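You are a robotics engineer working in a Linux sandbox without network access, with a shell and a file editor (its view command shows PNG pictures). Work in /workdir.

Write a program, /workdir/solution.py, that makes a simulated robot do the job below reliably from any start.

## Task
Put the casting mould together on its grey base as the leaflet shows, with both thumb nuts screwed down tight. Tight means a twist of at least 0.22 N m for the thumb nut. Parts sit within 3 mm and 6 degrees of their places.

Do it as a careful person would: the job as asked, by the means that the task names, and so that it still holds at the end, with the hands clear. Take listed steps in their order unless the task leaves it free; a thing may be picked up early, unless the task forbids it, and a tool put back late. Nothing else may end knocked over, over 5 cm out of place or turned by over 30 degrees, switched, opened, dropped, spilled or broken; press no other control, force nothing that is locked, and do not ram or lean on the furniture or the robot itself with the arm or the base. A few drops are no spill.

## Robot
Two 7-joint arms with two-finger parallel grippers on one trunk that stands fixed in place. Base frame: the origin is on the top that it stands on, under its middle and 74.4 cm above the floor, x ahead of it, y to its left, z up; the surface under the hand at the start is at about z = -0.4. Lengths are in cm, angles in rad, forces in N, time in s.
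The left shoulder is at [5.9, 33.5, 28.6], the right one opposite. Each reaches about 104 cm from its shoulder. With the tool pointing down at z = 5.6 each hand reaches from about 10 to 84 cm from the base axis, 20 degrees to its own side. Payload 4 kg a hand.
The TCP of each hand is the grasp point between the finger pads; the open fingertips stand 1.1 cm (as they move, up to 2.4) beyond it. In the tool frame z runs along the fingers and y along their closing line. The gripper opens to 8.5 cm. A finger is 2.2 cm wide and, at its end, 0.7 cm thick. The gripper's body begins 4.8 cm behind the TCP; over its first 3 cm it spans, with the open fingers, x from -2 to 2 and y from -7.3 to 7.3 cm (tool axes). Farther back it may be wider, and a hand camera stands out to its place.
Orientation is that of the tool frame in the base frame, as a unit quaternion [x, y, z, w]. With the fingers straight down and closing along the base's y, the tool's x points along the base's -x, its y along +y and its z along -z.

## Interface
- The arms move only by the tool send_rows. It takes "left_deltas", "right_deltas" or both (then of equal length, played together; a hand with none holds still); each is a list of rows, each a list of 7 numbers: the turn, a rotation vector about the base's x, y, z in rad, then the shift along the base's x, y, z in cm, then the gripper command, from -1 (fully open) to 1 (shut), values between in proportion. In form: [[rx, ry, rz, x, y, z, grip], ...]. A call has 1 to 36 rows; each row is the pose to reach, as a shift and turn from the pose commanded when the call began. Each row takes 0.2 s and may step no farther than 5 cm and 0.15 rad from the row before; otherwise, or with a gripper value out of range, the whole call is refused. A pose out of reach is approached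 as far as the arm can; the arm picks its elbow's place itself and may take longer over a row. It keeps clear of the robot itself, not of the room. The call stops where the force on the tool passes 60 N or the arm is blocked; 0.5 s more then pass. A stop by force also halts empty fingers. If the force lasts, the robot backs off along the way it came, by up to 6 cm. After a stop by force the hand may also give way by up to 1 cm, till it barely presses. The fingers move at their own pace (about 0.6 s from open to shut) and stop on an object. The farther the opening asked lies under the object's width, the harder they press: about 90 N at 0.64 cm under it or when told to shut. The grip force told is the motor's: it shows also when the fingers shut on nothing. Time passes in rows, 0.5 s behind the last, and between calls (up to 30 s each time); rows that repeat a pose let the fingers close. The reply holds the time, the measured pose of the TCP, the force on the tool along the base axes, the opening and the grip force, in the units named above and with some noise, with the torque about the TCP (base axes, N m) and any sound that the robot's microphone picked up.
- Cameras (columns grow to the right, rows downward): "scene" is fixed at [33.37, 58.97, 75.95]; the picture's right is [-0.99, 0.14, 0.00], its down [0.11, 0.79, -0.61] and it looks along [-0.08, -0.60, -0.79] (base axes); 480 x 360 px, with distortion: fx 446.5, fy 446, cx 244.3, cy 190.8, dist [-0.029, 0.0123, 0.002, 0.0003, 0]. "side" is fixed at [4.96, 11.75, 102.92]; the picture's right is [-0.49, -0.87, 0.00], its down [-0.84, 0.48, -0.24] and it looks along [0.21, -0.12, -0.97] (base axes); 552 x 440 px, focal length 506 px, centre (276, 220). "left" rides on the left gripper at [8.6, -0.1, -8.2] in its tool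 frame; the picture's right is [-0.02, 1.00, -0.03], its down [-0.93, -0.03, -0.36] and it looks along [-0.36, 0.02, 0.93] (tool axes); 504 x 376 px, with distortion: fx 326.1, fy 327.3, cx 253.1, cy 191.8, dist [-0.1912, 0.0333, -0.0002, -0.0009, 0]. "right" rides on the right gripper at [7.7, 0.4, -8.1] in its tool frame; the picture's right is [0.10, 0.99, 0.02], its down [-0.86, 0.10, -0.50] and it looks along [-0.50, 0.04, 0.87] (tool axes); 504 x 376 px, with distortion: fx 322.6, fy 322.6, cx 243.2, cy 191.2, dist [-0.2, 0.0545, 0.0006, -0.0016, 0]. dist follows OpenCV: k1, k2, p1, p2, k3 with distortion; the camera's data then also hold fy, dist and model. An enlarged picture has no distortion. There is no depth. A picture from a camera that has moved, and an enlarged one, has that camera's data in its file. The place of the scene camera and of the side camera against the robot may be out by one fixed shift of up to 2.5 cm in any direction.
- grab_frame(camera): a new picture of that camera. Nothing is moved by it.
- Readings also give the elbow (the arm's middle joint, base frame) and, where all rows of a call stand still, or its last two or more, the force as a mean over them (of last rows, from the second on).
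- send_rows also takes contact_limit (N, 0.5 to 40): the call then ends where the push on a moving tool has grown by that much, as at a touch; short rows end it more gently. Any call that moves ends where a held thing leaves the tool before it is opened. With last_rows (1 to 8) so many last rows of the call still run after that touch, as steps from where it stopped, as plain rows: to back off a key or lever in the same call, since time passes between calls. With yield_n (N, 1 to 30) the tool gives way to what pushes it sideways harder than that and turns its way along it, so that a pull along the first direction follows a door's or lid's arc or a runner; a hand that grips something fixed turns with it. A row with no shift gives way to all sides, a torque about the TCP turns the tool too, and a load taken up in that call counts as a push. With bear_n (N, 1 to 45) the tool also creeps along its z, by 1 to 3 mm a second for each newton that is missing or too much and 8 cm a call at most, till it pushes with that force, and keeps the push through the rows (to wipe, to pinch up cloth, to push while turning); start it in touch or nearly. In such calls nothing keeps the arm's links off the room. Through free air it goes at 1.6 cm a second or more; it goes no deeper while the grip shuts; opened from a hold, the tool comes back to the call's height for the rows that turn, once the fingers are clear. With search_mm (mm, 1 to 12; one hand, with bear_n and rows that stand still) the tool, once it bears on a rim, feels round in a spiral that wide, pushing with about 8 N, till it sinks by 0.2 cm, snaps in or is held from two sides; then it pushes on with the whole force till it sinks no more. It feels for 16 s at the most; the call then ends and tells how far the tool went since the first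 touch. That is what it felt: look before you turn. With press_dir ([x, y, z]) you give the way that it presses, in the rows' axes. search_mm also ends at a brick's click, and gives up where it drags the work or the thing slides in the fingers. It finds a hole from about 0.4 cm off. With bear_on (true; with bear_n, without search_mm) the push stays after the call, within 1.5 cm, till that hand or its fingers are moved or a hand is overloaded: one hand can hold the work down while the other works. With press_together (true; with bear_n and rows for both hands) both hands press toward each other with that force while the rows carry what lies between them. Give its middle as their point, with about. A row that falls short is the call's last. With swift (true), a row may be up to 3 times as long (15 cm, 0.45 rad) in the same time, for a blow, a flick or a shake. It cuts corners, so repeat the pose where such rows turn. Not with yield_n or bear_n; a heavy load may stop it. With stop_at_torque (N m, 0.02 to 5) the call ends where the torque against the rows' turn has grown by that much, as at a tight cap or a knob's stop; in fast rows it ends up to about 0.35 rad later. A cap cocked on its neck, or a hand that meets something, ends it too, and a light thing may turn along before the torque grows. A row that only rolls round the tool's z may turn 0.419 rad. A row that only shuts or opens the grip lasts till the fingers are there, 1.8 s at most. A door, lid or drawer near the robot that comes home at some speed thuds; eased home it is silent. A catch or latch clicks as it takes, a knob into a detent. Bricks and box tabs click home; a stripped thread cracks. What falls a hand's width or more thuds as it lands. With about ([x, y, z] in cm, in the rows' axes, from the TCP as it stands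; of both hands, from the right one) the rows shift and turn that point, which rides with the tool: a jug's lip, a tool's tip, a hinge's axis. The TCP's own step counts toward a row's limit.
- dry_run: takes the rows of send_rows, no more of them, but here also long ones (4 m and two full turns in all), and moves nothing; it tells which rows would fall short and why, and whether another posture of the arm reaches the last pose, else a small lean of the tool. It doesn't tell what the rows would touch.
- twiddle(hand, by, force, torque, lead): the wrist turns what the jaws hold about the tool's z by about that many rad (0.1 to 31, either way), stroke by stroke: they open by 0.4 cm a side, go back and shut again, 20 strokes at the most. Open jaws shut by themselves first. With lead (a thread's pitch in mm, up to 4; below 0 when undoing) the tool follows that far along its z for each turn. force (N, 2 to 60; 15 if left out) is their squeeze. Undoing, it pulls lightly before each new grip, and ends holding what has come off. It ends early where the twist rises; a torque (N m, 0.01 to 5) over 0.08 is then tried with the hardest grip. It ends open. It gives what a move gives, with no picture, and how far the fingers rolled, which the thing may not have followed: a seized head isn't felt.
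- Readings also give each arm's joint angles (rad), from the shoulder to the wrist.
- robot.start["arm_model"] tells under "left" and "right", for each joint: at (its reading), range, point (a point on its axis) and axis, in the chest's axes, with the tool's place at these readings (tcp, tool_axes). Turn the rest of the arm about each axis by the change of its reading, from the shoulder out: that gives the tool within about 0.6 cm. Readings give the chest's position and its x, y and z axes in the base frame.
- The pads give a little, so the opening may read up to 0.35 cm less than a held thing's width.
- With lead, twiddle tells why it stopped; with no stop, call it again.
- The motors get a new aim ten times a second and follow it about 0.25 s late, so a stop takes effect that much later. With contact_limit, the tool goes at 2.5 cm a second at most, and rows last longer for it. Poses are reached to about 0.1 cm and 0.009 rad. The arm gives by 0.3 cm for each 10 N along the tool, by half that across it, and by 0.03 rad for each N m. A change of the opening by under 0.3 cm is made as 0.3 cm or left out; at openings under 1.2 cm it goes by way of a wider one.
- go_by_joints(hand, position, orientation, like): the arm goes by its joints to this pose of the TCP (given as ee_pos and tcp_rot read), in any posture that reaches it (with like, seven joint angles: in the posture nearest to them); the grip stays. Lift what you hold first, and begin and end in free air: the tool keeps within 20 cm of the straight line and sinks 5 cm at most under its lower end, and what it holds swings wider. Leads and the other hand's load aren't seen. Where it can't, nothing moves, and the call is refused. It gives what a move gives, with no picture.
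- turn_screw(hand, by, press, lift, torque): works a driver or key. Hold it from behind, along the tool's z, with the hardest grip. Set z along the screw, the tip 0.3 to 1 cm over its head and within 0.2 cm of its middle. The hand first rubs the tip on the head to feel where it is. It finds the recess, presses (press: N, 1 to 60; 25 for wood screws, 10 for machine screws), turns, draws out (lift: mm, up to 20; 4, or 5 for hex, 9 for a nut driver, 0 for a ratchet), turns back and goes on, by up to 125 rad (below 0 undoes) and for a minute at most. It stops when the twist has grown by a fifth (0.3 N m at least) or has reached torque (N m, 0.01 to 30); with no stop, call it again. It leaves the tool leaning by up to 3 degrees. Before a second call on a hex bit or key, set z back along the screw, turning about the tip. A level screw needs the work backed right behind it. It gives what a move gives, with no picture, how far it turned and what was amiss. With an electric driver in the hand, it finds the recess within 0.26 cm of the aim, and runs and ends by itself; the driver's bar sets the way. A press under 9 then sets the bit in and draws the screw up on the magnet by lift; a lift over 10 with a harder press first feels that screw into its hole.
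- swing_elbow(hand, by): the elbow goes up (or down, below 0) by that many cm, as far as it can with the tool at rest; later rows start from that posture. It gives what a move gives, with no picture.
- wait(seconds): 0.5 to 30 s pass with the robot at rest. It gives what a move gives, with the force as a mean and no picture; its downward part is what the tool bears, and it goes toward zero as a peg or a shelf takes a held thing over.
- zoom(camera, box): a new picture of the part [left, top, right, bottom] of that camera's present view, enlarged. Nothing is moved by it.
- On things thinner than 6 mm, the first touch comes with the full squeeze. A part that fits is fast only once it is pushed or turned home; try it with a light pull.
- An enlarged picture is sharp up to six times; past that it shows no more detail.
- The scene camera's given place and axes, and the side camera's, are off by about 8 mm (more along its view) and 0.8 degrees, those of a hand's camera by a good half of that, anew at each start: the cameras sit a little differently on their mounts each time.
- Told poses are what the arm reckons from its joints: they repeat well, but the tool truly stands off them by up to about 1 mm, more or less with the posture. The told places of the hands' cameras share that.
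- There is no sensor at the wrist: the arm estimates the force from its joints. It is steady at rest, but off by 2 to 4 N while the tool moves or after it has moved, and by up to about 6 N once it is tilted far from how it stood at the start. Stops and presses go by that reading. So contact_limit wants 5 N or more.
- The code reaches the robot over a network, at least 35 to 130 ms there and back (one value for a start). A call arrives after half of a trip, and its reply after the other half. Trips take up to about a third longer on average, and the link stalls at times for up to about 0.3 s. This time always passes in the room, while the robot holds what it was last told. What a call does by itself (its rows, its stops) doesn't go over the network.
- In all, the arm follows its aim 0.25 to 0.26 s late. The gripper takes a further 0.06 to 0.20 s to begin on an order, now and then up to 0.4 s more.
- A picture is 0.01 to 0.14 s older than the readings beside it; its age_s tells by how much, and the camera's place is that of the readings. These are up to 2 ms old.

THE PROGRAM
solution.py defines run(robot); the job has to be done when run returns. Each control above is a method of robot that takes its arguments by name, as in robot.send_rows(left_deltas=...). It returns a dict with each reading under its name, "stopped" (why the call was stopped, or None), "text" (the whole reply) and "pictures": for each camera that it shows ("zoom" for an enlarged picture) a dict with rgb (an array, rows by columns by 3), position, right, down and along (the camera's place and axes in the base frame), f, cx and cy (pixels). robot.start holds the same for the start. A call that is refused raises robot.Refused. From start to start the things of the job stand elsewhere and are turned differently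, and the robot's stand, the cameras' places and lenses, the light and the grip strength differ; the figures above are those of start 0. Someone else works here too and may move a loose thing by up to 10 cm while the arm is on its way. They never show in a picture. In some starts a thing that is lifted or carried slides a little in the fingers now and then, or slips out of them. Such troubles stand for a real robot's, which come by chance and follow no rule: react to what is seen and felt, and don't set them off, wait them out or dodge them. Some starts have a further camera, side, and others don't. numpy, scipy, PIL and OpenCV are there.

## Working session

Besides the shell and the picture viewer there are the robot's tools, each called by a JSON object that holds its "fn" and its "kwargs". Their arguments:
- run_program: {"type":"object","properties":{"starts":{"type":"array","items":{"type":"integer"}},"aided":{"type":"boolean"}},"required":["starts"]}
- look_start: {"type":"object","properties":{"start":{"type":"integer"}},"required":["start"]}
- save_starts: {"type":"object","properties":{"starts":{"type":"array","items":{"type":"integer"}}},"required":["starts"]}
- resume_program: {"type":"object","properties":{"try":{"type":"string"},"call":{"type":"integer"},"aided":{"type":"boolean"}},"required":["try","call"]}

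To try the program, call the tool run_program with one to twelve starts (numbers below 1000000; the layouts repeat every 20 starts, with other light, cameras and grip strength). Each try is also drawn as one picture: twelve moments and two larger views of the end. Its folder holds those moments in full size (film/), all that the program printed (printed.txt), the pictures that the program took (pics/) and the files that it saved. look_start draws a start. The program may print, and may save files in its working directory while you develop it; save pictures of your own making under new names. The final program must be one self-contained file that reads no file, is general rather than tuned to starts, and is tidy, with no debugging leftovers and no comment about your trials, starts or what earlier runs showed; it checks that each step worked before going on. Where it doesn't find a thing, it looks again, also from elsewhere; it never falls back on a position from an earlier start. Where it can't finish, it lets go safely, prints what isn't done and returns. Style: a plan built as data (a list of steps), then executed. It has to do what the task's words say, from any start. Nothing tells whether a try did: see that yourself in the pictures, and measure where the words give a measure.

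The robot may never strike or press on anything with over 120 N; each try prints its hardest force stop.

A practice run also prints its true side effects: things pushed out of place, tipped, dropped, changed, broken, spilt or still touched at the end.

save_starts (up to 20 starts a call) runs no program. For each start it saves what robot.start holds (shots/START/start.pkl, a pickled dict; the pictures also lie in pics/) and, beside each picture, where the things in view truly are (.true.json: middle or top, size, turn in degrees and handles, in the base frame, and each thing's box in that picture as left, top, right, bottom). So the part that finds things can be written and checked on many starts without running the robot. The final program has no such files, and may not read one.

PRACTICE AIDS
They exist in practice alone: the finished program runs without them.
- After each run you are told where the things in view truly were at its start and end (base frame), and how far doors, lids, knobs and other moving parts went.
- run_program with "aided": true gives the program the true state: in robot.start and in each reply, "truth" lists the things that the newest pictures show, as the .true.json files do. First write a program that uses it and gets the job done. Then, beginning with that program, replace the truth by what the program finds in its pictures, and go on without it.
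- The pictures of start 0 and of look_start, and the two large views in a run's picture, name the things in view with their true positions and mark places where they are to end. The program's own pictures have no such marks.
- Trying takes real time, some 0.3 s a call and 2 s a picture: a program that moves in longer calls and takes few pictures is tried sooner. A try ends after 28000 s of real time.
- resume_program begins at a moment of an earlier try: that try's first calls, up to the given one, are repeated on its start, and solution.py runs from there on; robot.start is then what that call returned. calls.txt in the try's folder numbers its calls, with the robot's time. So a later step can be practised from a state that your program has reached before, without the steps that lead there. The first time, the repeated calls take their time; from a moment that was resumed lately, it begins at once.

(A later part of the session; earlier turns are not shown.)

```bash
cd /workdir && cat src/c_vision.py src/d_arm.py
```

```text
# ---------------------------------------------------------------- pictures

def lookup(image, pixels):
    pixels = pixels.astype(np.float32)
    return cv2.remap(image, pixels[..., 0], pixels[..., 1], cv2.INTER_LINEAR,
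                     borderMode=cv2.BORDER_REPLICATE)


def edge_field(image, faint=3.0):
    """For each pixel, the doubled direction of its gradient; about 1 long on a clear edge."""
    gx = cv2.Sobel(image, cv2.CV_32F, 1, 0, scale=1 / 8)
    gy = cv2.Sobel(image, cv2.CV_32F, 0, 1, scale=1 / 8)
    xx, yy, xy = (gx * gx).sum(2), (gy * gy).sum(2), (gx * gy).sum(2)
    level = cv2.dilate(xx + yy, np.ones((3, 3))) + faint ** 2
    return np.dstack([xx - yy, 2 * xy]) / level[..., None]


def sharp_lines(image):
    """The edge field thinned to lines, without soft shadows and faint grain."""
    fine, coarse = (cv2.GaussianBlur(image, (0, 0), softness) for softness in (0.8, 2.5))
    slopes = [np.sqrt(sum(cv2.Sobel(blurred, cv2.CV_32F, i, 1 - i, scale=1 / 8) ** 2 for i in (0, 1)).sum(2))
              for blurred in (fine, coarse)]
    crests = cv2.Canny(cv2.convertScaleAbs(fine, alpha=0.8), 12, 24, L2gradient=True) > 0
    crests[:3] = crests[-3:] = crests[:, :3] = crests[:, -3:] = False
    return unit(edge_field(fine)) * (crests * np.clip((slopes[0] - 1.2 * slopes[1] - 2) / 3, 0, 1))[..., None]


def spread(field, by):
    """Widens the thin lines of an edge field by so many pixels."""
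    field = 2.5 * by * (cv2.GaussianBlur(field, (0, 0), by) - 0.5 * cv2.GaussianBlur(field, (0, 0), 4 * by))
    return field / np.maximum(np.linalg.norm(field, axis=2, keepdims=True), 1)


def doubled(normals):
    return np.c_[normals[:, 0] ** 2 - normals[:, 1] ** 2, 2 * normals[:, 0] * normals[:, 1]]


class Picture:
    """A picture with its camera: `told` is the camera's given pose, `pose` the corrected one."""

    def __init__(self, data, hand=None):
        self.hand, self.fingers = hand, []
        self.raw = np.asarray(data["rgb"])
        self.rgb = self.raw.astype(np.float32)
        self.pose = self.told = make_pose(data["position"], [data["right"], data["down"], data["along"]])
        self.focal = np.array([data["f"], data.get("fy", data["f"])])
        self.centre = np.array([data["cx"], data["cy"]]) - 0.5
        self.lens = np.array(data.get("dist", np.zeros(5)), float)
        self.size = np.array(self.raw.shape[1::-1])

    @property
    def eye(self):
        return self.pose[:3, 3]

    def reseat(self, motion):
        """Moves the camera to where the picture shows it to be."""
        self.pose = motion @ self.pose

    def project(self, points, pose=None):
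        pose = self.pose if pose is None else pose
        local = (points - pose[:3, 3]) @ pose[:3, :3]
        depth = np.maximum(local[..., 2], 1e-3)
        x, y = local[..., 0] / depth, local[..., 1] / depth
        k1, k2, p1, p2, k3 = self.lens
        r2 = np.minimum(x * x + y * y, 1.6)
        gain = 1 + r2 * (k1 + r2 * (k2 + r2 * k3)) + 2 * np.clip(p1 * y + p2 * x, -0.01, 0.01)
        return np.stack([x * gain + p2 * r2, y * gain + p1 * r2], -1) * self.focal + self.centre

    def ground(self, pixels, height):
        """The points at that height which pixels of a picture without distortion show."""
        rays = np.c_[(pixels - self.centre) / self.focal, np.ones(len(pixels))] @ self.pose[:3, :3].T
        return self.eye + rays * (height - self.eye[2]) / np.minimum(rays[:, 2:], -0.05)

    def contains(self, pixels, border=3):
        return ((pixels > border) & (pixels < self.size - 1 - border)).all(-1)

    def shows(self, points, others=()):
        shown = self.contains(self.project(points))
        for solid in [*self.fingers, *others]:
            shown &= ~solid.hides(points, self.eye, 0.04)
        return shown


class Trace:
    """The edges of a shape at a pose, as one picture should show them."""

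    def __init__(self, shape, pose, picture, others, pivot):
        points, tangents, weights = shape.contour(pose, picture.eye)
        shown = picture.shows(points, others)
        points, tangents = points[shown], tangents[shown]
        self.picture, self.points, self.weights = picture, points, weights[shown]
        self.share = self.weights.sum() / max(weights.sum(), 1)
        self.pixels = picture.project(points)
        along = unit(picture.project(points + 0.01 * tangents) - self.pixels)
        self.along, self.normals = along, along[:, ::-1] * (1, -1)
        self.zoom = picture.focal[0] / np.linalg.norm(pose[:3, 3] - picture.eye)
        axes = pivot[:3, :3].T
        motions = [*axes, *(np.cross(axis, points - pivot[:3, 3]) for axis in axes)]
        self.flow = np.stack([picture.project(points + 1e-3 * m) - self.pixels
                              for m in motions], -1) * 1e3

    def offsets(self, window):
        """How far off, in pixels, the picture has an edge by each sample (nan for none)."""
        steps = np.arange(-np.ceil(window) - 1.5, np.ceil(window) + 1.6, 0.5)
        line = self.pixels[:, None] + steps[:, None] * self.normals[:, None]
        colours = sum(lookup(self.picture.rgb, line + t * self.along[:, None])
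                      for t in (-1.5, 0, 1.5)) / 6
        rise = colours[:, 4:] + colours[:, 3:-1] - colours[:, 1:-3] - colours[:, :-4]
        slope = np.linalg.norm(rise, axis=2)
        before, here, after, steps = slope[:, :-2], slope[:, 1:-1], slope[:, 2:], steps[3:-3]
        peaks = (here >= before) & (here >= after) & (here > 5)
        merit = peaks * np.sqrt(here) * np.exp(-(steps / window) ** 2)
        best = np.arange(len(merit)), merit.argmax(1)
        bend = np.minimum(before[best] - 2 * here[best] + after[best], -1e-6)
        found = steps[best[1]] + 0.25 * (before[best] - after[best]) / bend
        return np.where(merit[best] > 0, found, np.nan)

    def on(self, field):
        """How well each sample lies on an edge of an edge field."""
        return (lookup(field, self.pixels[None])[0] * doubled(self.normals)).sum(1)

    def lengths(self):
        """How many pixels of edge each sample stands for."""
        gaps = np.linalg.norm(np.diff(self.pixels, axis=0), axis=1)
        return np.minimum(np.r_[np.inf, gaps], np.r_[gaps, np.inf]).clip(0, 0.9 * self.zoom)


def glance(shape, pose, shifts, picture, field):
    """A quick score for a shape at a pose that is shifted by each of the shifts."""
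    points, tangents, weights = shape.contour(pose, picture.eye)
    some = slice(None, None, len(points) // 400 + 1)
    along = unit(picture.project(points + 0.01 * tangents) - picture.project(points))
    edges = lookup(field, picture.project(points[some] + shifts[:, None]))
    return -(edges * doubled(along[some])).sum(2) @ weights[some] / weights[some].sum()


# support: the share of the edges in view that are found; share: how much of the shape is in view
Fit = namedtuple("Fit", "pose support share evidence", defaults=(0.0, 0.0, 0.0))


def traces_of(shape, pose, pictures, others, pivot):
    traces = [Trace(shape, pose, picture, others, pivot) for picture in pictures]
    return [trace for trace in traces if len(trace.weights) >= 6]


def nudged(pose, pivot, change):
    return pivot @ shift(change[:3]) @ turn(change[3:]) @ inverse(pivot) @ pose


def roughly(shape, pose, pictures, slack, others=(), pivot=None):
    """Searches within the slack (shifts and turns in the pivot's axes) for the best pose."""
    pivot = pose if pivot is None else pivot
    traces = traces_of(shape, pose, pictures, others, pivot)
    if not traces:
        return pose
    random, slack = np.random.default_rng(0), np.array(slack, float)
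    fields = [edge_field(cv2.GaussianBlur(t.picture.rgb, (0, 0), 0.7)) for t in traces]
    changes = np.r_[np.zeros((1, 6)), random.uniform(-1, 1, (3000, 6)) * slack]
    for spread in (0.12, 0.06, 0.03):
        scores = 0
        for trace, field in zip(traces, fields):
            some = slice(None, None, len(trace.weights) // 200 + 1)
            flow = trace.flow[some]
            sweep = np.median(np.linalg.norm(flow * slack, axis=(1, 2)))
            field = cv2.GaussianBlur(field, (0, 0), np.clip(0.5 * spread * sweep, 1, 12))
            pixels = trace.pixels[some] + np.tensordot(changes, flow, (1, 2))
            wanted = doubled(trace.normals[some]) * trace.weights[some, None]
            scores = scores + np.tensordot(lookup(field, pixels), wanted)
        scores *= 1 - 0.02 * ((changes / np.maximum(slack, 1e-6)) ** 2).sum(1)
        best = changes[np.argsort(-scores)[:20]]
        changes = np.r_[best, np.repeat(best, 50, 0) + random.normal(0, 0.6, (1000, 6)) * spread * slack]
    return nudged(pose, pivot, best[0])


def closely(shape, pose, pictures, slack, others=(), pivot=None):
    """Draws a pose that is about right onto the edges in the pictures."""
    pivot = pose if pivot is None else pivot
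    stiffness = np.diag(1 / np.maximum(slack, 1e-6) ** 2)
    change = np.zeros(6)
    for reach in (0.15, 0.08, 0.05, 0.04):
        traces = traces_of(shape, nudged(pose, pivot, change), pictures, others, pivot)
        if not traces:
            return Fit(pose)
        windows = [max(1.5, reach * trace.zoom) for trace in traces]
        misses = np.concatenate([t.offsets(w) / w for t, w in zip(traces, windows)])
        rates = np.concatenate([np.einsum("ni,nij->nj", t.normals, t.flow) / w
                                for t, w in zip(traces, windows)])
        weights = np.concatenate([trace.weights for trace in traces])
        misses, step = np.nan_to_num(misses, nan=1e3), np.zeros(6)
        for width in (1.0, 0.7, 0.5, 0.4, 0.4):
            trust = weights / (1 + ((misses - rates @ step) / width) ** 2) ** 2
            step = np.linalg.solve(rates.T * trust @ rates + stiffness,
                                   rates.T @ (trust * misses) - stiffness @ change)
        change += step
    support = np.average(np.abs(misses - rates @ step) < 0.6, weights=weights)
    return Fit(nudged(pose, pivot, change), support, max(trace.share for trace in traces),
               weights.sum() * (support - 0.5))


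def fit(shape, pose, pictures, slack, others=(), pivot=None):
    pivot = pose if pivot is None else pivot
    pose = roughly(shape, pose, pictures, slack, others, pivot)
    return closely(shape, pose, pictures, slack, others, pivot)


# ---------------------------------------------------------------- the arms

DOWN = turn(PI * Y)
WIDEST = 8.5
GAPE = 1.2  # how much wider than a part the fingers open to pass it
SHUT_TIPS = Shape(rim(rectangle(1.1, 0.75), 0, 0.2), [box((-1.1, 1.1), (-0.75, 0.75), (-0.6, 0))])


class Setback(Exception):
    """An attempt failed in a way that another one may mend."""


class Refusal(Setback):
    """A move could not be made as it was asked for."""


def fingertip(opening):
    """How far the fingertips stand beyond the TCP."""
    return np.sqrt(5.75 ** 2 - (opening / 2 - 0.55) ** 2) - 3.33


def finger_boxes(opening):
    tip, pad = fingertip(opening), opening / 2
    tiers = [(1.1, pad, pad + 0.75, tip, tip - 0.6), (1.1, pad, pad + 1.35, tip - 0.6, tip - 3.7),
             (1.4, pad, pad + 3.1, tip - 3.7, tip - 5.6), (1.95, pad, pad + 1.4, tip - 3.7, -4.5),
             (1.95, 0.6, pad + 1.2, -4.0, -7.0), (0.9, 3.0, 4.6 + pad / 2, tip - 5.0, -6.0),
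             (0.9, 3.0, 6.3 + pad / 4, -5.0, -9.0)]
    return [box((-x, x), (i * y0, i * y1), zs) for x, y0, y1, *zs in tiers for i in BOTH]


def skin(boxes, step):
    """Points all over the boxes, as balls (x, y, z, radius) without size."""
    points = []
    for b in boxes:
        axes = [np.linspace(-h, h, int(2 * h / step) + 2) for h in b.half]
        grid = np.stack(np.meshgrid(*axes), -1).reshape(-1, 3)
        grid = apply(b.pose, grid[(np.abs(grid) > b.half - 1e-6).any(1)])
        points.append(grid[b.gap(grid) < 0.2 * b.corner + 1e-3])
    points = np.vstack(points)
    return np.c_[points, np.zeros(len(points))]


def carried(poses, balls):
    """The balls, given in a frame, at each of that frame's poses."""
    return np.vstack([np.c_[apply(pose, balls[:, :3]), balls[:, 3]] for pose in poses])


def clearance(balls, solids, enough=3.0):
    """The least gap between balls and solids, as far as it is under `enough`."""
    low = (balls[:, :3] - balls[:, 3:]).min(0) - enough
    high = (balls[:, :3] + balls[:, 3:]).max(0) + enough
    for solid in solids:
        middle, span = solid.pose[:3, 3], np.abs(solid.pose[:3, :3]) @ solid.half
        if (middle + span > low).all() and (middle - span < high).all():
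            near = balls[(np.abs(balls[:, :3] - middle) < span + balls[:, 3:] + enough).all(1)]
            if len(near):
                enough = min(enough, (solid.gap(near[:, :3]) - near[:, 3]).min())
    return enough


class Chain:
    """The kinematics of one arm."""

    def __init__(self, model, chest):
        self.limits = np.array(model["range"])
        self.points, self.axes = np.array(model["point"]) + chest, unit(np.array(model["axis"]))
        self.tcp = make_pose(np.add(model["tcp"], chest), model["tool_axes"])
        upright = self.frames(-np.array([model["at"]]))[0]
        self.tcp = upright[6] @ self.tcp
        self.points = np.array([apply(f, p) for f, p in zip(upright, self.points)])
        self.axes = np.round([f[:3, :3] @ a for f, a in zip(upright, self.axes)])

    def frames(self, joints):
        """How each link is displaced, for each row of joint angles."""
        frame, frames = np.eye(4), []
        for point, axis, angles in zip(self.points, self.axes, joints.T):
            step = np.tile(np.eye(4), (len(angles), 1, 1))
            step[:, :3, :3] = Rotation.from_rotvec(angles[:, None] * axis).as_matrix()
            step[:, :3, 3] = point - step[:, :3, :3] @ point
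            frame = frame @ step
            frames.append(frame)
        return np.stack(frames, 1)

    def tools(self, joints):
        return self.frames(joints)[:, 6] @ self.tcp

    def balls(self, joints):
        """Balls that cover the arm from above the shoulder to the gripper's palm."""
        frames = self.frames(np.atleast_2d(joints))
        shoulder, elbow, wrist = (frames[:, i, :3] @ np.r_[self.points[i], 1] for i in (1, 3, 5))
        tcp = (frames[:, 6] @ self.tcp)[:, :3, 3]
        balls = [(elbow, 6.0), (wrist, 5.0)]
        balls += [(shoulder + t * (elbow - shoulder), 4.9) for t in np.linspace(0.4, 0.9, 6)]
        balls += [(elbow + t * (wrist - elbow), 4.3) for t in np.linspace(0.15, 0.85, 6)]
        balls += [(wrist + t * (tcp - wrist), 4.2) for t in np.linspace(0.12, 0.66, 6)]
        return np.vstack([np.c_[middle, np.full(len(middle), r)] for middle, r in balls])

    def postures(self, pose):
        """Joint angles for a pose, for several elbow places and both wrist flips, and their costs."""
        swivel = np.repeat([0, -0.3, 0.3, -0.6, 0.6, -1.0, 1.0], 2)
        flip, sign = np.resize(BOTH, len(swivel)), self.axes[:, 2]
        upper, fore = np.diff(self.points[[1, 3, 5], 2])
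        goal = apply(pose @ inverse(self.tcp), self.points[5])
        aim = np.tile(goal - np.r_[self.points[0, :2], self.points[1, 2]], (len(swivel), 1))
        for _ in range(3):
            bend = np.arccos(np.clip(((aim ** 2).sum(1) - upper ** 2 - fore ** 2) / (2 * upper * fore), -1, 1))
            out, aside = fore * np.sin(bend) * [np.cos(swivel), sign[2] * np.sin(swivel)]
            radial = np.sqrt(np.maximum((aim[:, :2] ** 2).sum(1) - aside ** 2, 0))
            joints = np.c_[sign[0] * (np.arctan2(aim[:, 1], aim[:, 0]) - np.arctan2(aside, radial)),
                           np.arctan2(radial, aim[:, 2]) - np.arctan2(out, upper + fore * np.cos(bend)),
                           swivel, bend]
            forearm = self.frames(joints)[:, 3]
            miss = goal - forearm[:, :3] @ np.r_[self.points[5], 1]
            aim += miss
        w = forearm[:, :3, :3].transpose(0, 2, 1) @ pose[:3, :3] @ self.tcp[:3, :3].T
        joints = np.c_[joints, sign[4] * np.arctan2(flip * w[:, 1, 2], flip * w[:, 0, 2]),
                       flip * np.arccos(np.clip(w[:, 2, 2], -1, 1)),
                       sign[6] * np.arctan2(flip * w[:, 2, 1], -flip * w[:, 2, 0])]
        spare = np.minimum(joints - self.limits[:, 0], self.limits[:, 1] - joints).min(1)
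        cost = (0.6 * np.abs(swivel) + 0.2 * np.abs(joints[:, 4]) + 4 * np.maximum(0.3 - spare, 0)
                + 3 * np.maximum(0.35 - np.abs(joints[:, 5]), 0) + 2 * np.maximum(0.9 - bend, 0))
        possible = (spare > 0.06) & (bend > 0.4) & (np.linalg.norm(miss, axis=1) < 0.3)
        return joints, np.where(possible, cost, np.inf)


class Hand:
    """One arm with its gripper and camera."""

    def __init__(self, robot, name, readings):
        self.robot, self.name, self.readings = robot, name, readings
        self.chain = Chain(robot.start["arm_model"][name], robot.start["chest position"])
        self.lens = Picture(robot.start["pictures"][name])
        self.told_mount = inverse(self.pose) @ self.lens.told
        self.correction, self.balance = np.eye(4), 1.0
        self.aim, self.asked = self.pose, WIDEST
        self.load, self.hold = None, None  # the part in the fingers, and the tool's pose in its frame
        self.width = 0.0                   # the part's width between the fingers
        self.attempts = 0                  # how often it was tried to place the part with this grip
        self.visit = None                  # the access by which the hand has gone in among things

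    def read(self, what):
        return np.array(self.readings[f"{self.name}_{what}"])

    @property
    def pose(self):
        return shift(self.read("ee_pos")) @ turn(Rotation.from_quat(self.read("tcp_rot")).as_rotvec())

    @property
    def joints(self):
        return self.read("joint angles")

    @property
    def opening(self):
        return float(self.read("width"))

    @property
    def mount(self):
        return self.told_mount @ self.correction

    def balls(self, opening, step):
        """Balls, in the tool's frame, that cover the fingers, the palm and the cameras on the wrist."""
        return np.vstack([skin(finger_boxes(opening), step), self.body()])

    def body(self):
        return np.array([(*apply(self.mount, -1.2 * Z), 3.0), (-4.0, 0, -9.0, 2.8),
                         *((5.6, y, -16.3, 2.4) for y in (-3, 0, 3)), *((0, 0, -z, 4.2) for z in (10, 15, 20))])

    def call(self, control, **arguments):
        try:
            reply = getattr(self.robot, control)(**arguments)
        except self.robot.Refused as refusal:
            raise Refusal(f"the {self.name} arm refused {control}: {refusal}") from None
        self.readings.update({key: value for key, value in reply.items() if key.startswith(HANDS)})
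        if control != "zoom":
            self.aim = self.pose
        if part := self.load:
            part.pose = self.pose @ inverse(self.hold)
            if not self.feels(self.width) or "left the tool" in (reply["stopped"] or ""):
                part.astray, self.load, self.asked = True, None, self.width + GAPE
                raise Setback(f"a {part.kind.name} slipped out of the fingers")
        return reply

    def feels(self, width):
        """Whether the fingers have stopped on something this wide."""
        return -min(0.4, width / 2) < self.opening - width < 0.3

    def send(self, changes, **options):
        grip = float(np.clip(1 - 2 * self.asked / WIDEST, -1, 1))
        rows = [[*map(float, change[3:]), *map(float, change[:3]), grip] for change in changes]
        aim = moved(self.aim, changes[-1])
        reply = self.call("send_rows", **{f"{self.name}_deltas": rows}, **options)
        self.aim = moved(aim, difference(aim, self.pose) * (1 if reply["stopped"] else 0.45))
        return reply

    def move(self, goal, step=2.5, **options):
        """Goes straight to a pose, in rows of about `step`."""
        change = difference(self.aim, goal)
        count = int(max(np.linalg.norm(change[:3]) / step, np.linalg.norm(change[3:]) / 0.1)) + 1
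        return self.send(np.linspace(0, change, min(count, 36) + 1)[1:], **options)

    def sink(self, goal, step, way=Z):
        """Lines up with a pose and goes to it against `way`, or as far as the first touch."""
        change = difference(self.aim, goal)
        depth = change[:3] @ way
        left = np.linspace(depth, 0, min(int(abs(depth) / step) + 1, 36) + 1)[1:]
        self.send(change - np.outer(left, np.r_[way, 0, 0, 0]), contact_limit=8)

    def grip(self, opening):
        self.asked = opening
        if abs(opening - self.opening) > 0.2:
            self.send(np.zeros((1, 6)))

    def leave(self):
        """Comes out from among things the way it went in."""
        if visit := self.visit:
            if not self.load:
                self.grip(self.asked)
            depth = difference(self.pose, visit.gate)[:3] @ visit.way
            if depth > 0.2:
                self.move(shift(depth * visit.way) @ self.pose, 0.9)
            self.move(visit.hover.pose, 2)
            self.visit = None

    def swing(self, goal, joints):
        """Goes to a pose by the joints."""
        reply = self.call("go_by_joints", hand=self.name, position=goal[:3, 3].tolist(),
                          orientation=Rotation.from_matrix(goal[:3, :3]).as_quat().tolist(), like=joints.tolist())
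        if reply["stopped"] or distance(self.pose, goal) > 2:
            raise Setback(f"the {self.name} arm stopped on its way: {reply['stopped']}")

    def twist(self, by, torque, pitch):
        """Screws a nut on by so much; tells whether the twist rose to the torque before that."""
        while by > 0.3:
            reply = self.call("twiddle", hand=self.name, by=float(min(by, 30)), torque=torque, lead=float(10 * pitch))
            self.asked = self.width + GAPE
            if reply["stopped"]:
                return "rose to the torque" in reply["stopped"]
            by -= max(reply["fingers rolled"], 1)
        return False

    def facing(self, eye, target):
        """The tool poses at which the camera looks from a place at a target."""
        return [pointing(eye, target) @ turn(roll * Z) @ inverse(self.mount) for roll in np.arange(12) * PI / 6]

    def picture(self, low, high):
        """An enlarged picture of a part of the view, given in shares of its width and height."""
        corners = np.r_[low * self.lens.size, high * self.lens.size]
        data = self.call("zoom", camera=self.name, box=corners.tolist())["pictures"]["zoom"]
        picture = Picture(data, self)
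        self.correct(picture)
        tool = self.tool_in(picture)
        picture.fingers = [b.at(tool) for b in finger_boxes(self.opening)]
        return picture

    def correct(self, picture):
        picture.pose = picture.told @ self.correction
        picture.rgb = (picture.raw * self.balance).astype(np.float32)

    def picture_of(self, points, border):
        """A picture that the points fill, with so many cm round them."""
        camera = self.pose @ self.mount
        around = points[:, None] + border * np.r_[camera[:3, :2].T, -camera[:3, :2].T]
        shares = np.clip(self.lens.project(around.reshape(-1, 3), camera) / self.lens.size, 0, 1)
        half = np.clip(np.ptp(shares, axis=0).max() / 2, 0.1, 0.5)
        middle = np.clip((shares.min(0) + shares.max(0)) / 2, half, 1 - half)
        return self.picture(middle - half, middle + half)

    def tool_in(self, picture):
        """The tool's pose at the time of a picture."""
        return picture.told @ inverse(self.told_mount)
```

```bash
cd /workdir && cat src/e_find.py
```

```text
# ---------------------------------------------------------------- calibration

def calibrate(sightings, scale):
    """The base's pose, the kit's scale and each camera's correction.

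    A sighting is (hand, told camera pose, base pose in that camera for the given scale).
    """
    def unpack(x):
        return (shift(x[:3]) @ turn(x[3] * Z), x[4],
                {name: moved(np.eye(4), x[5 + 6 * i:11 + 6 * i]) for i, name in enumerate(HANDS)})

    def misses(x):
        base, size, corrections = unpack(x)
        errors = [x[5:] / np.repeat([0.6, 0.01, 0.6, 0.01, 0.04], 3)]
        for name, told, seen in sightings:
            arm_error = shift(BOTH[HANDS.index(name)] * x[17:])
            errors.append(difference(base, arm_error @ told @ corrections[name] @ scaled(seen, size / scale))
                          / (0.035, 0.035, 0.02, 0.003, 0.003, 0.0015))
        return np.concatenate(errors)

    first = sightings[0][1] @ sightings[0][2]
    guess = np.r_[first[:3, 3], yaw_of(first), scale, np.zeros(15)]
    return unpack(least_squares(misses, guess, loss="soft_l1", x_scale="jac").x)


# ---------------------------------------------------------------- finding things

WORKSPACE = np.array([(-18.0, -58.0), (64.0, 66.0)])
LEAFLET = 43.0  # its width
NEIGHBOUR = (0.0, 1.2)  # how near the neighbour's things may come to the mat's far left corner


class FlatView:
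    """Pictures taken from one place, laid onto an area of a plane."""

    def __init__(self, pictures, plane, cell, area):
        self.cell = cell
        xs, ys = (np.arange(low, high, cell) for low, high in np.transpose(area))
        self.points = apply(plane, np.dstack([*np.meshgrid(xs, ys), np.zeros((len(ys), len(xs)))]))
        self.rgb = np.zeros(self.points.shape, np.float32)
        self.seen = np.zeros(self.points.shape[:2], bool)
        for picture in pictures:
            pixels = picture.project(self.points)
            inside = picture.contains(pixels, 1)
            softness = 0.35 * cell * picture.focal[0] / apply(inverse(plane), picture.eye)[2]
            self.rgb[inside] = lookup(cv2.GaussianBlur(picture.rgb, (0, 0), softness), pixels)[inside]
            self.seen |= inside
        inner = cv2.erode(self.seen.astype(np.uint8), np.ones((3, 3)))
        self.field = cv2.GaussianBlur(edge_field(self.rgb, 4.0) * inner[..., None], (0, 0), 0.8)

    def matches(self, shape, poses, level, colour=None, least=0.22):
        """(score, pose) of the places where the shape's edges at that level show, best first."""
        half = int(shape.reach / self.cell) + 2
        span = np.arange(-half, half + 1) * self.cell
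        grid = np.dstack([*np.meshgrid(span, span), np.full((len(span),) * 2, level - 0.05)])
        tinted = None if colour is None else colour.mask(self.rgb).astype(np.float32)
        best, which = np.zeros(self.seen.shape, np.float32), np.zeros(self.seen.shape, int)
        for index, pose in enumerate(poses):
            points, tangents, _ = shape.contour(pose, 1e4 * Z)
            on_top = np.abs(points[:, 2] - level) < 0.5
            cells = np.round(points[on_top, :2] / self.cell).astype(int) + half
            stencil = np.zeros((len(span), len(span), 2), np.float32)
            np.add.at(stencil, (cells[:, 1], cells[:, 0]), -doubled(tangents[on_top]) / len(cells))
            score = sum(cv2.filter2D(self.field[..., i], -1, stencil[..., i], borderType=0) for i in (0, 1))
            if colour is not None:
                face = np.min([b.gap(grid.reshape(-1, 3)) for b in shape.solids(pose)], 0) < 0
                face = (face / max(face.sum(), 1)).reshape(grid.shape[:2]).astype(np.float32)
                score *= np.minimum(1.5 * cv2.filter2D(tinted, -1, face, borderType=0), 1)
            which[score > best] = index
            best = np.maximum(best, score)
        apart = np.ones((2 * int(1.5 / self.cell) + 1,) * 2)
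        peaks = np.argwhere((best == cv2.dilate(best, apart)) & (best > least))
        found = [(best[row, col], shift(*self.points[row, col, :2], 0) @ poses[which[row, col]])
                 for row, col in peaks]
        return sorted(found, key=lambda match: -match[0])


def area_around(point, reach):
    return np.clip([point[:2] - reach, point[:2] + reach], *WORKSPACE)


def spun(pose, turns, step):
    """The pose at all yaws that look different."""
    count = int(np.ceil(2 * PI / turns / step)) if turns else 1
    return [turn(2 * PI / max(turns, 1) * i / count * Z) @ pose for i in range(count)]


def twins(kind):
    """The turns that leave a part looking the same."""
    spins = [turn(2 * PI * i / (kind.turns or 16) * Z) for i in range(kind.turns or 16)]
    return spins + [FLIP @ spin for spin in spins if kind.reversible]


def alike(kind, one, other, shift_by, turn_by):
    """Whether two poses of a part differ by less than so much."""
    if distance(one, other) > shift_by:
        return False
    if not kind.turns:
        return one[:3, 2] @ other[:3, 2] > np.cos(turn_by)
    return any(angle(one @ twin, other) < turn_by for twin in twins(kind))


def standing_matches(kind, shape, pictures, height, area):
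    """(score, pose) of the places where a part may stand upright with its middle at that height."""
    level, radius = height + shape.half[2], np.linalg.norm(shape.half[:2])
    cell = np.clip(radius / 30, 0.12, 0.3)
    view = FlatView(pictures, shift(level * Z), cell, area)
    return view.matches(shape, spun(shift(height * Z), kind.turns, 2 * cell / radius), level, kind.colour)


class Backdrop:
    """A picture of a place where a part is sought; the edges of known things count for little in it."""

    def __init__(self, picture, place, scene, part):
        self.picture, self.place, self.shape, self.solids = picture, place, part.shape, scene.solids([part])
        self.cell = float(np.clip(part.shape.reach / 22, 0.19, 0.42))
        zoom = float(picture.focal[0] / np.linalg.norm(picture.eye - place))
        heed = self.heed(scene)
        lines = sharp_lines(picture.rgb)
        self.edges, self.tinted = spread(lines, max(1.2, 0.04 * zoom)), part.kind.colour.mask(picture.rgb) * np.ceil(heed)
        self.points, self.votes = np.zeros((0, 3)), np.zeros(0)  # known edges, and whether they seem covered
        bare = np.ones(heed.shape, np.uint8)
        for thing in scene.known([part]):
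            others = scene.solids([part, thing])
            pose = fit(thing.shape, thing.pose, [picture], (0.3, 0.3, 0.05, 0, 0, 0.01), others).pose
            for trace in traces_of(thing.shape, pose, [picture], others, pose):
                lengths = trace.lengths()
                ends = np.stack([trace.pixels + 0.6 * i * lengths[:, None] * trace.along for i in BOTH], 1)
                cv2.polylines(bare, np.round(ends).astype(np.int32), False, 0)
                self.points = np.r_[self.points, trace.points]
                self.votes = np.r_[self.votes, np.where(trace.on(self.edges) > 0.3, -1, 0.3) * lengths * trace.weights]
        self.fresh = heed * np.clip(cv2.distanceTransform(bare, cv2.DIST_L2, 3) - 1 - 0.07 * zoom, 0.25, 1)
        self.field = spread(lines * self.fresh[..., None], self.cell * zoom)

    def heed(self, scene):
        """A weight for each pixel: none on the robot and the room, and little on the mat's border."""
        picture = self.picture
        grid = np.dstack(np.meshgrid(*(np.arange(2, length, 4) for length in picture.size)))
        ground = picture.ground(grid.reshape(-1, 2), scene.table)
        x, y, _ = apply(inverse(scene.mat), ground).T
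        weights = np.where(np.abs([x, *(y - edge for edge in scene.edges)]).min(0) < 0.6, 0.4, 1)
        for solid in scene.stand + scene.room + picture.fingers:
            weights *= ~solid.hides(ground, picture.eye, 0.5)
        weights *= picture.contains(grid).ravel()
        return cv2.resize(np.float32(weights).reshape(grid.shape[:2]), picture.size)

    def promising(self):
        """Whether the part's colour shows by fresh edges."""
        return (self.tinted * (np.linalg.norm(self.field, axis=2) > 0.5)).sum() > 80

    def layers(self, plane, size):
        """The fresh edges and the part's colour, laid onto a plane."""
        pixels = self.picture.project(apply(plane, self.cell * np.indices((size, size, 1)).T[0]))
        return [*lookup(self.field, pixels).transpose(2, 0, 1), 0.3 * lookup(self.tinted, pixels)]

    def tint(self, pose):
        """The share of the part that shows in its colour."""
        points = skin(self.shape.solids(pose), 0.5)[:, :3]
        points = points[self.picture.shows(points, self.solids)]
        return lookup(self.tinted, self.picture.project(points)[None]).mean() if len(points) else 0.0

    def verdict(self, pose):
        """How much the picture speaks for the part at that pose (about -1 to 1), and how much of it shows."""
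        for trace in traces_of(self.shape, pose, [self.picture], self.solids, pose):
            lengths, fresh = trace.lengths() * trace.weights, lookup(self.fresh, trace.pixels[None])[0]
            covered = np.any([b.hides(self.points, self.picture.eye, -0.15) for b in self.shape.solids(pose)], 0)
            votes = lengths @ np.where(trace.on(self.edges) > 0.2, fresh, -0.6) + self.votes @ covered
            return votes / lengths.sum() + min(self.tint(pose) - 0.5, 0), trace.share
        return 0.0, 0.0


def tumbled_matches(kind, backdrop, count, size=128):
    """Rough poses, in any attitude, at which a part may lie: the best ones, and their mirror images."""
    shape, cell, camera = backdrop.shape, backdrop.cell, backdrop.picture.pose
    planes = [swung(camera, backdrop.place) @ shift(depth * Z - (X + Y) * cell * size / 2) for depth in (6, 2, -2, -6)]
    spectra, found = rfft2(np.float32([backdrop.layers(plane, size) for plane in planes])), []
    rolls, surface = spun(np.eye(4), 1, 2 * cell / shape.reach), skin(shape.boxes, 2 * cell)[:, :3]
    attitudes = [turn((PI - lean) * X) @ spin for lean in np.arange(0, 1.6, PI / 14)
                 for spin in spun(np.eye(4), kind.turns, 0.24 / max(np.sin(lean), 0.01))]
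    for attitude in (attitude for attitude in attitudes if abs(attitude[2, 1]) >= 0.25 * kind.plate):
        points, tangents, weights = shape.contour(attitude, -1e4 * Z)
        stencils = np.zeros((len(rolls), size, size, 3), np.float32)
        for roll, stencil in zip(rolls, stencils):
            x, y, _ = np.round(apply(roll, points) / cell).astype(int).T
            wanted = -doubled(apply(roll, tangents)) * weights[:, None]
            np.add.at(stencil[..., :2], (y, x), wanted / np.linalg.norm(wanted, axis=1).sum())
            x, y, _ = np.round(apply(roll @ attitude, surface) / cell).astype(int).T
            np.add.at(stencil[..., 2], (y, x), 1 / len(x))
        products = np.einsum("rijc,pcij->rpij", rfft2(stencils, axes=(1, 2)).conj(), spectra)
        for roll, scores in zip(rolls, irfft2(products)):
            index, y, x = np.unravel_index(scores.argmax(), scores.shape)
            found.append((scores.max(), apply(planes[index], cell * np.array([x, y, 0])), roll @ attitude))
    return [swung(camera, middle) @ np.diag((1, 1, i, 1)) @ attitude @ np.diag((1, i, 1, 1))
            for _, middle, attitude in sorted(found, key=lambda match: -match[0])[:count] for i in BOTH]


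def spot_base(stops, height):
    """The base's rough pose and scale, from groups of pictures with a place each."""
    found = []
    for pictures in stops:
        view = FlatView(pictures, shift(height * Z), 0.25, area_around(pictures[0].eye, 36))
        for scale in np.arange(1.0, 1.5, 0.05):
            shape = Shape(*base_model(), scale)
            found += [(*match, scale, shape, pictures)
                      for match in view.matches(shape, spun(shift(height * Z), 2, 0.08), height)[:1]]
    fits = [(fit(shape, pose, pictures, (0.6, 0.6, 1.2, 0, 0, 0.06)), scale)
            for _, pose, scale, shape, pictures in sorted(found, key=lambda match: -match[0])[:3]]
    return max(fits, key=lambda pair: pair[0].support, default=(Fit(None), 1))


def grey_of(base, scale, picture):
    """The colour that the base's grey top has in a picture."""
    points = apply(base, np.c_[circle(6.1 * scale), np.zeros(48)])
    return np.median(lookup(picture.rgb, picture.project(points[picture.shows(points)])[None])[0], 0)


def spot_mat(stops, table):
    """The mat's frame (on its far edge), its extent along that edge, and the leaflet's place."""
    views = [FlatView(pictures, shift(table * Z), 0.5, WORKSPACE) for pictures in stops]
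    points = views[0].points
    clear = [view.seen & ~np.any([f.hides(points.reshape(-1, 3), pictures[0].eye, 0.3)
                                  for f in pictures[0].fingers], 0).reshape(view.seen.shape)
             for view, pictures in zip(views, stops)]
    votes = sum(MAT.mask(view.rgb) & seen for view, seen in zip(views, clear))
    mask = cv2.morphologyEx((votes > 0.4 * sum(clear)).astype(np.uint8), cv2.MORPH_OPEN, np.ones((3, 3)))
    _, labels = cv2.connectedComponents(mask)
    mat = points[labels == 1 + np.bincount(labels.ravel(), minlength=2)[1:].argmax()]
    if len(mat) < 4000:
        raise Setback("the mat was not found")
    hull = cv2.convexHull(mat[:, :2].astype(np.float32))[:, 0]
    frames = [turn(yaw * Z) for yaw in np.arange(-0.5, 0.5, 0.005)]
    frame = min(frames, key=lambda f: np.ptp(hull @ f[:2, :2], axis=0).prod())
    (_, right), (far, left) = np.percentile(apply(inverse(frame), mat)[:, :2], (0.2, 99.8), axis=0)
    frame = frame @ shift(far, 0, table)

    x, y, _ = np.concatenate([apply(inverse(frame), points[seen]) for seen in clear]).T
    red, _, blue = np.concatenate([view.rgb[seen] for view, seen in zip(views, clear)]).T
    paleness, beyond = blue / (red + 1), (x > 0.7) & (x < 13) & (y > right) & (y < left)
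    paper = np.sign(paleness - np.mean(np.percentile(paleness[beyond], (25, 85)))) * beyond
    middle, foot = max(itertools.product(np.arange(right, left), np.arange(1, 9, 0.5)),
                       key=lambda place: paper[(abs(y - place[0]) < LEAFLET / 2) & (x > place[1])].sum())
    return frame, (right, left), (foot, middle)


def spot_neighbour(picture, corner):
    """Where the neighbour's stand begins, from the mat's corner: bare table shows up to there."""
    view = FlatView([picture], raised(corner, 2), 0.2, [(-7, NEIGHBOUR[1]), (NEIGHBOUR[0], 12)])
    taken = cv2.morphologyEx(np.uint8(~WOOD.mask(view.rgb)), cv2.MORPH_OPEN, np.ones((5, 5)))
    taken[-35:, :15] = 1
    _, labels = cv2.connectedComponents(taken)
    x, y, _ = apply(inverse(corner), view.points[labels == labels[-1, 0]]).T
    return x.max(), y.min()
```

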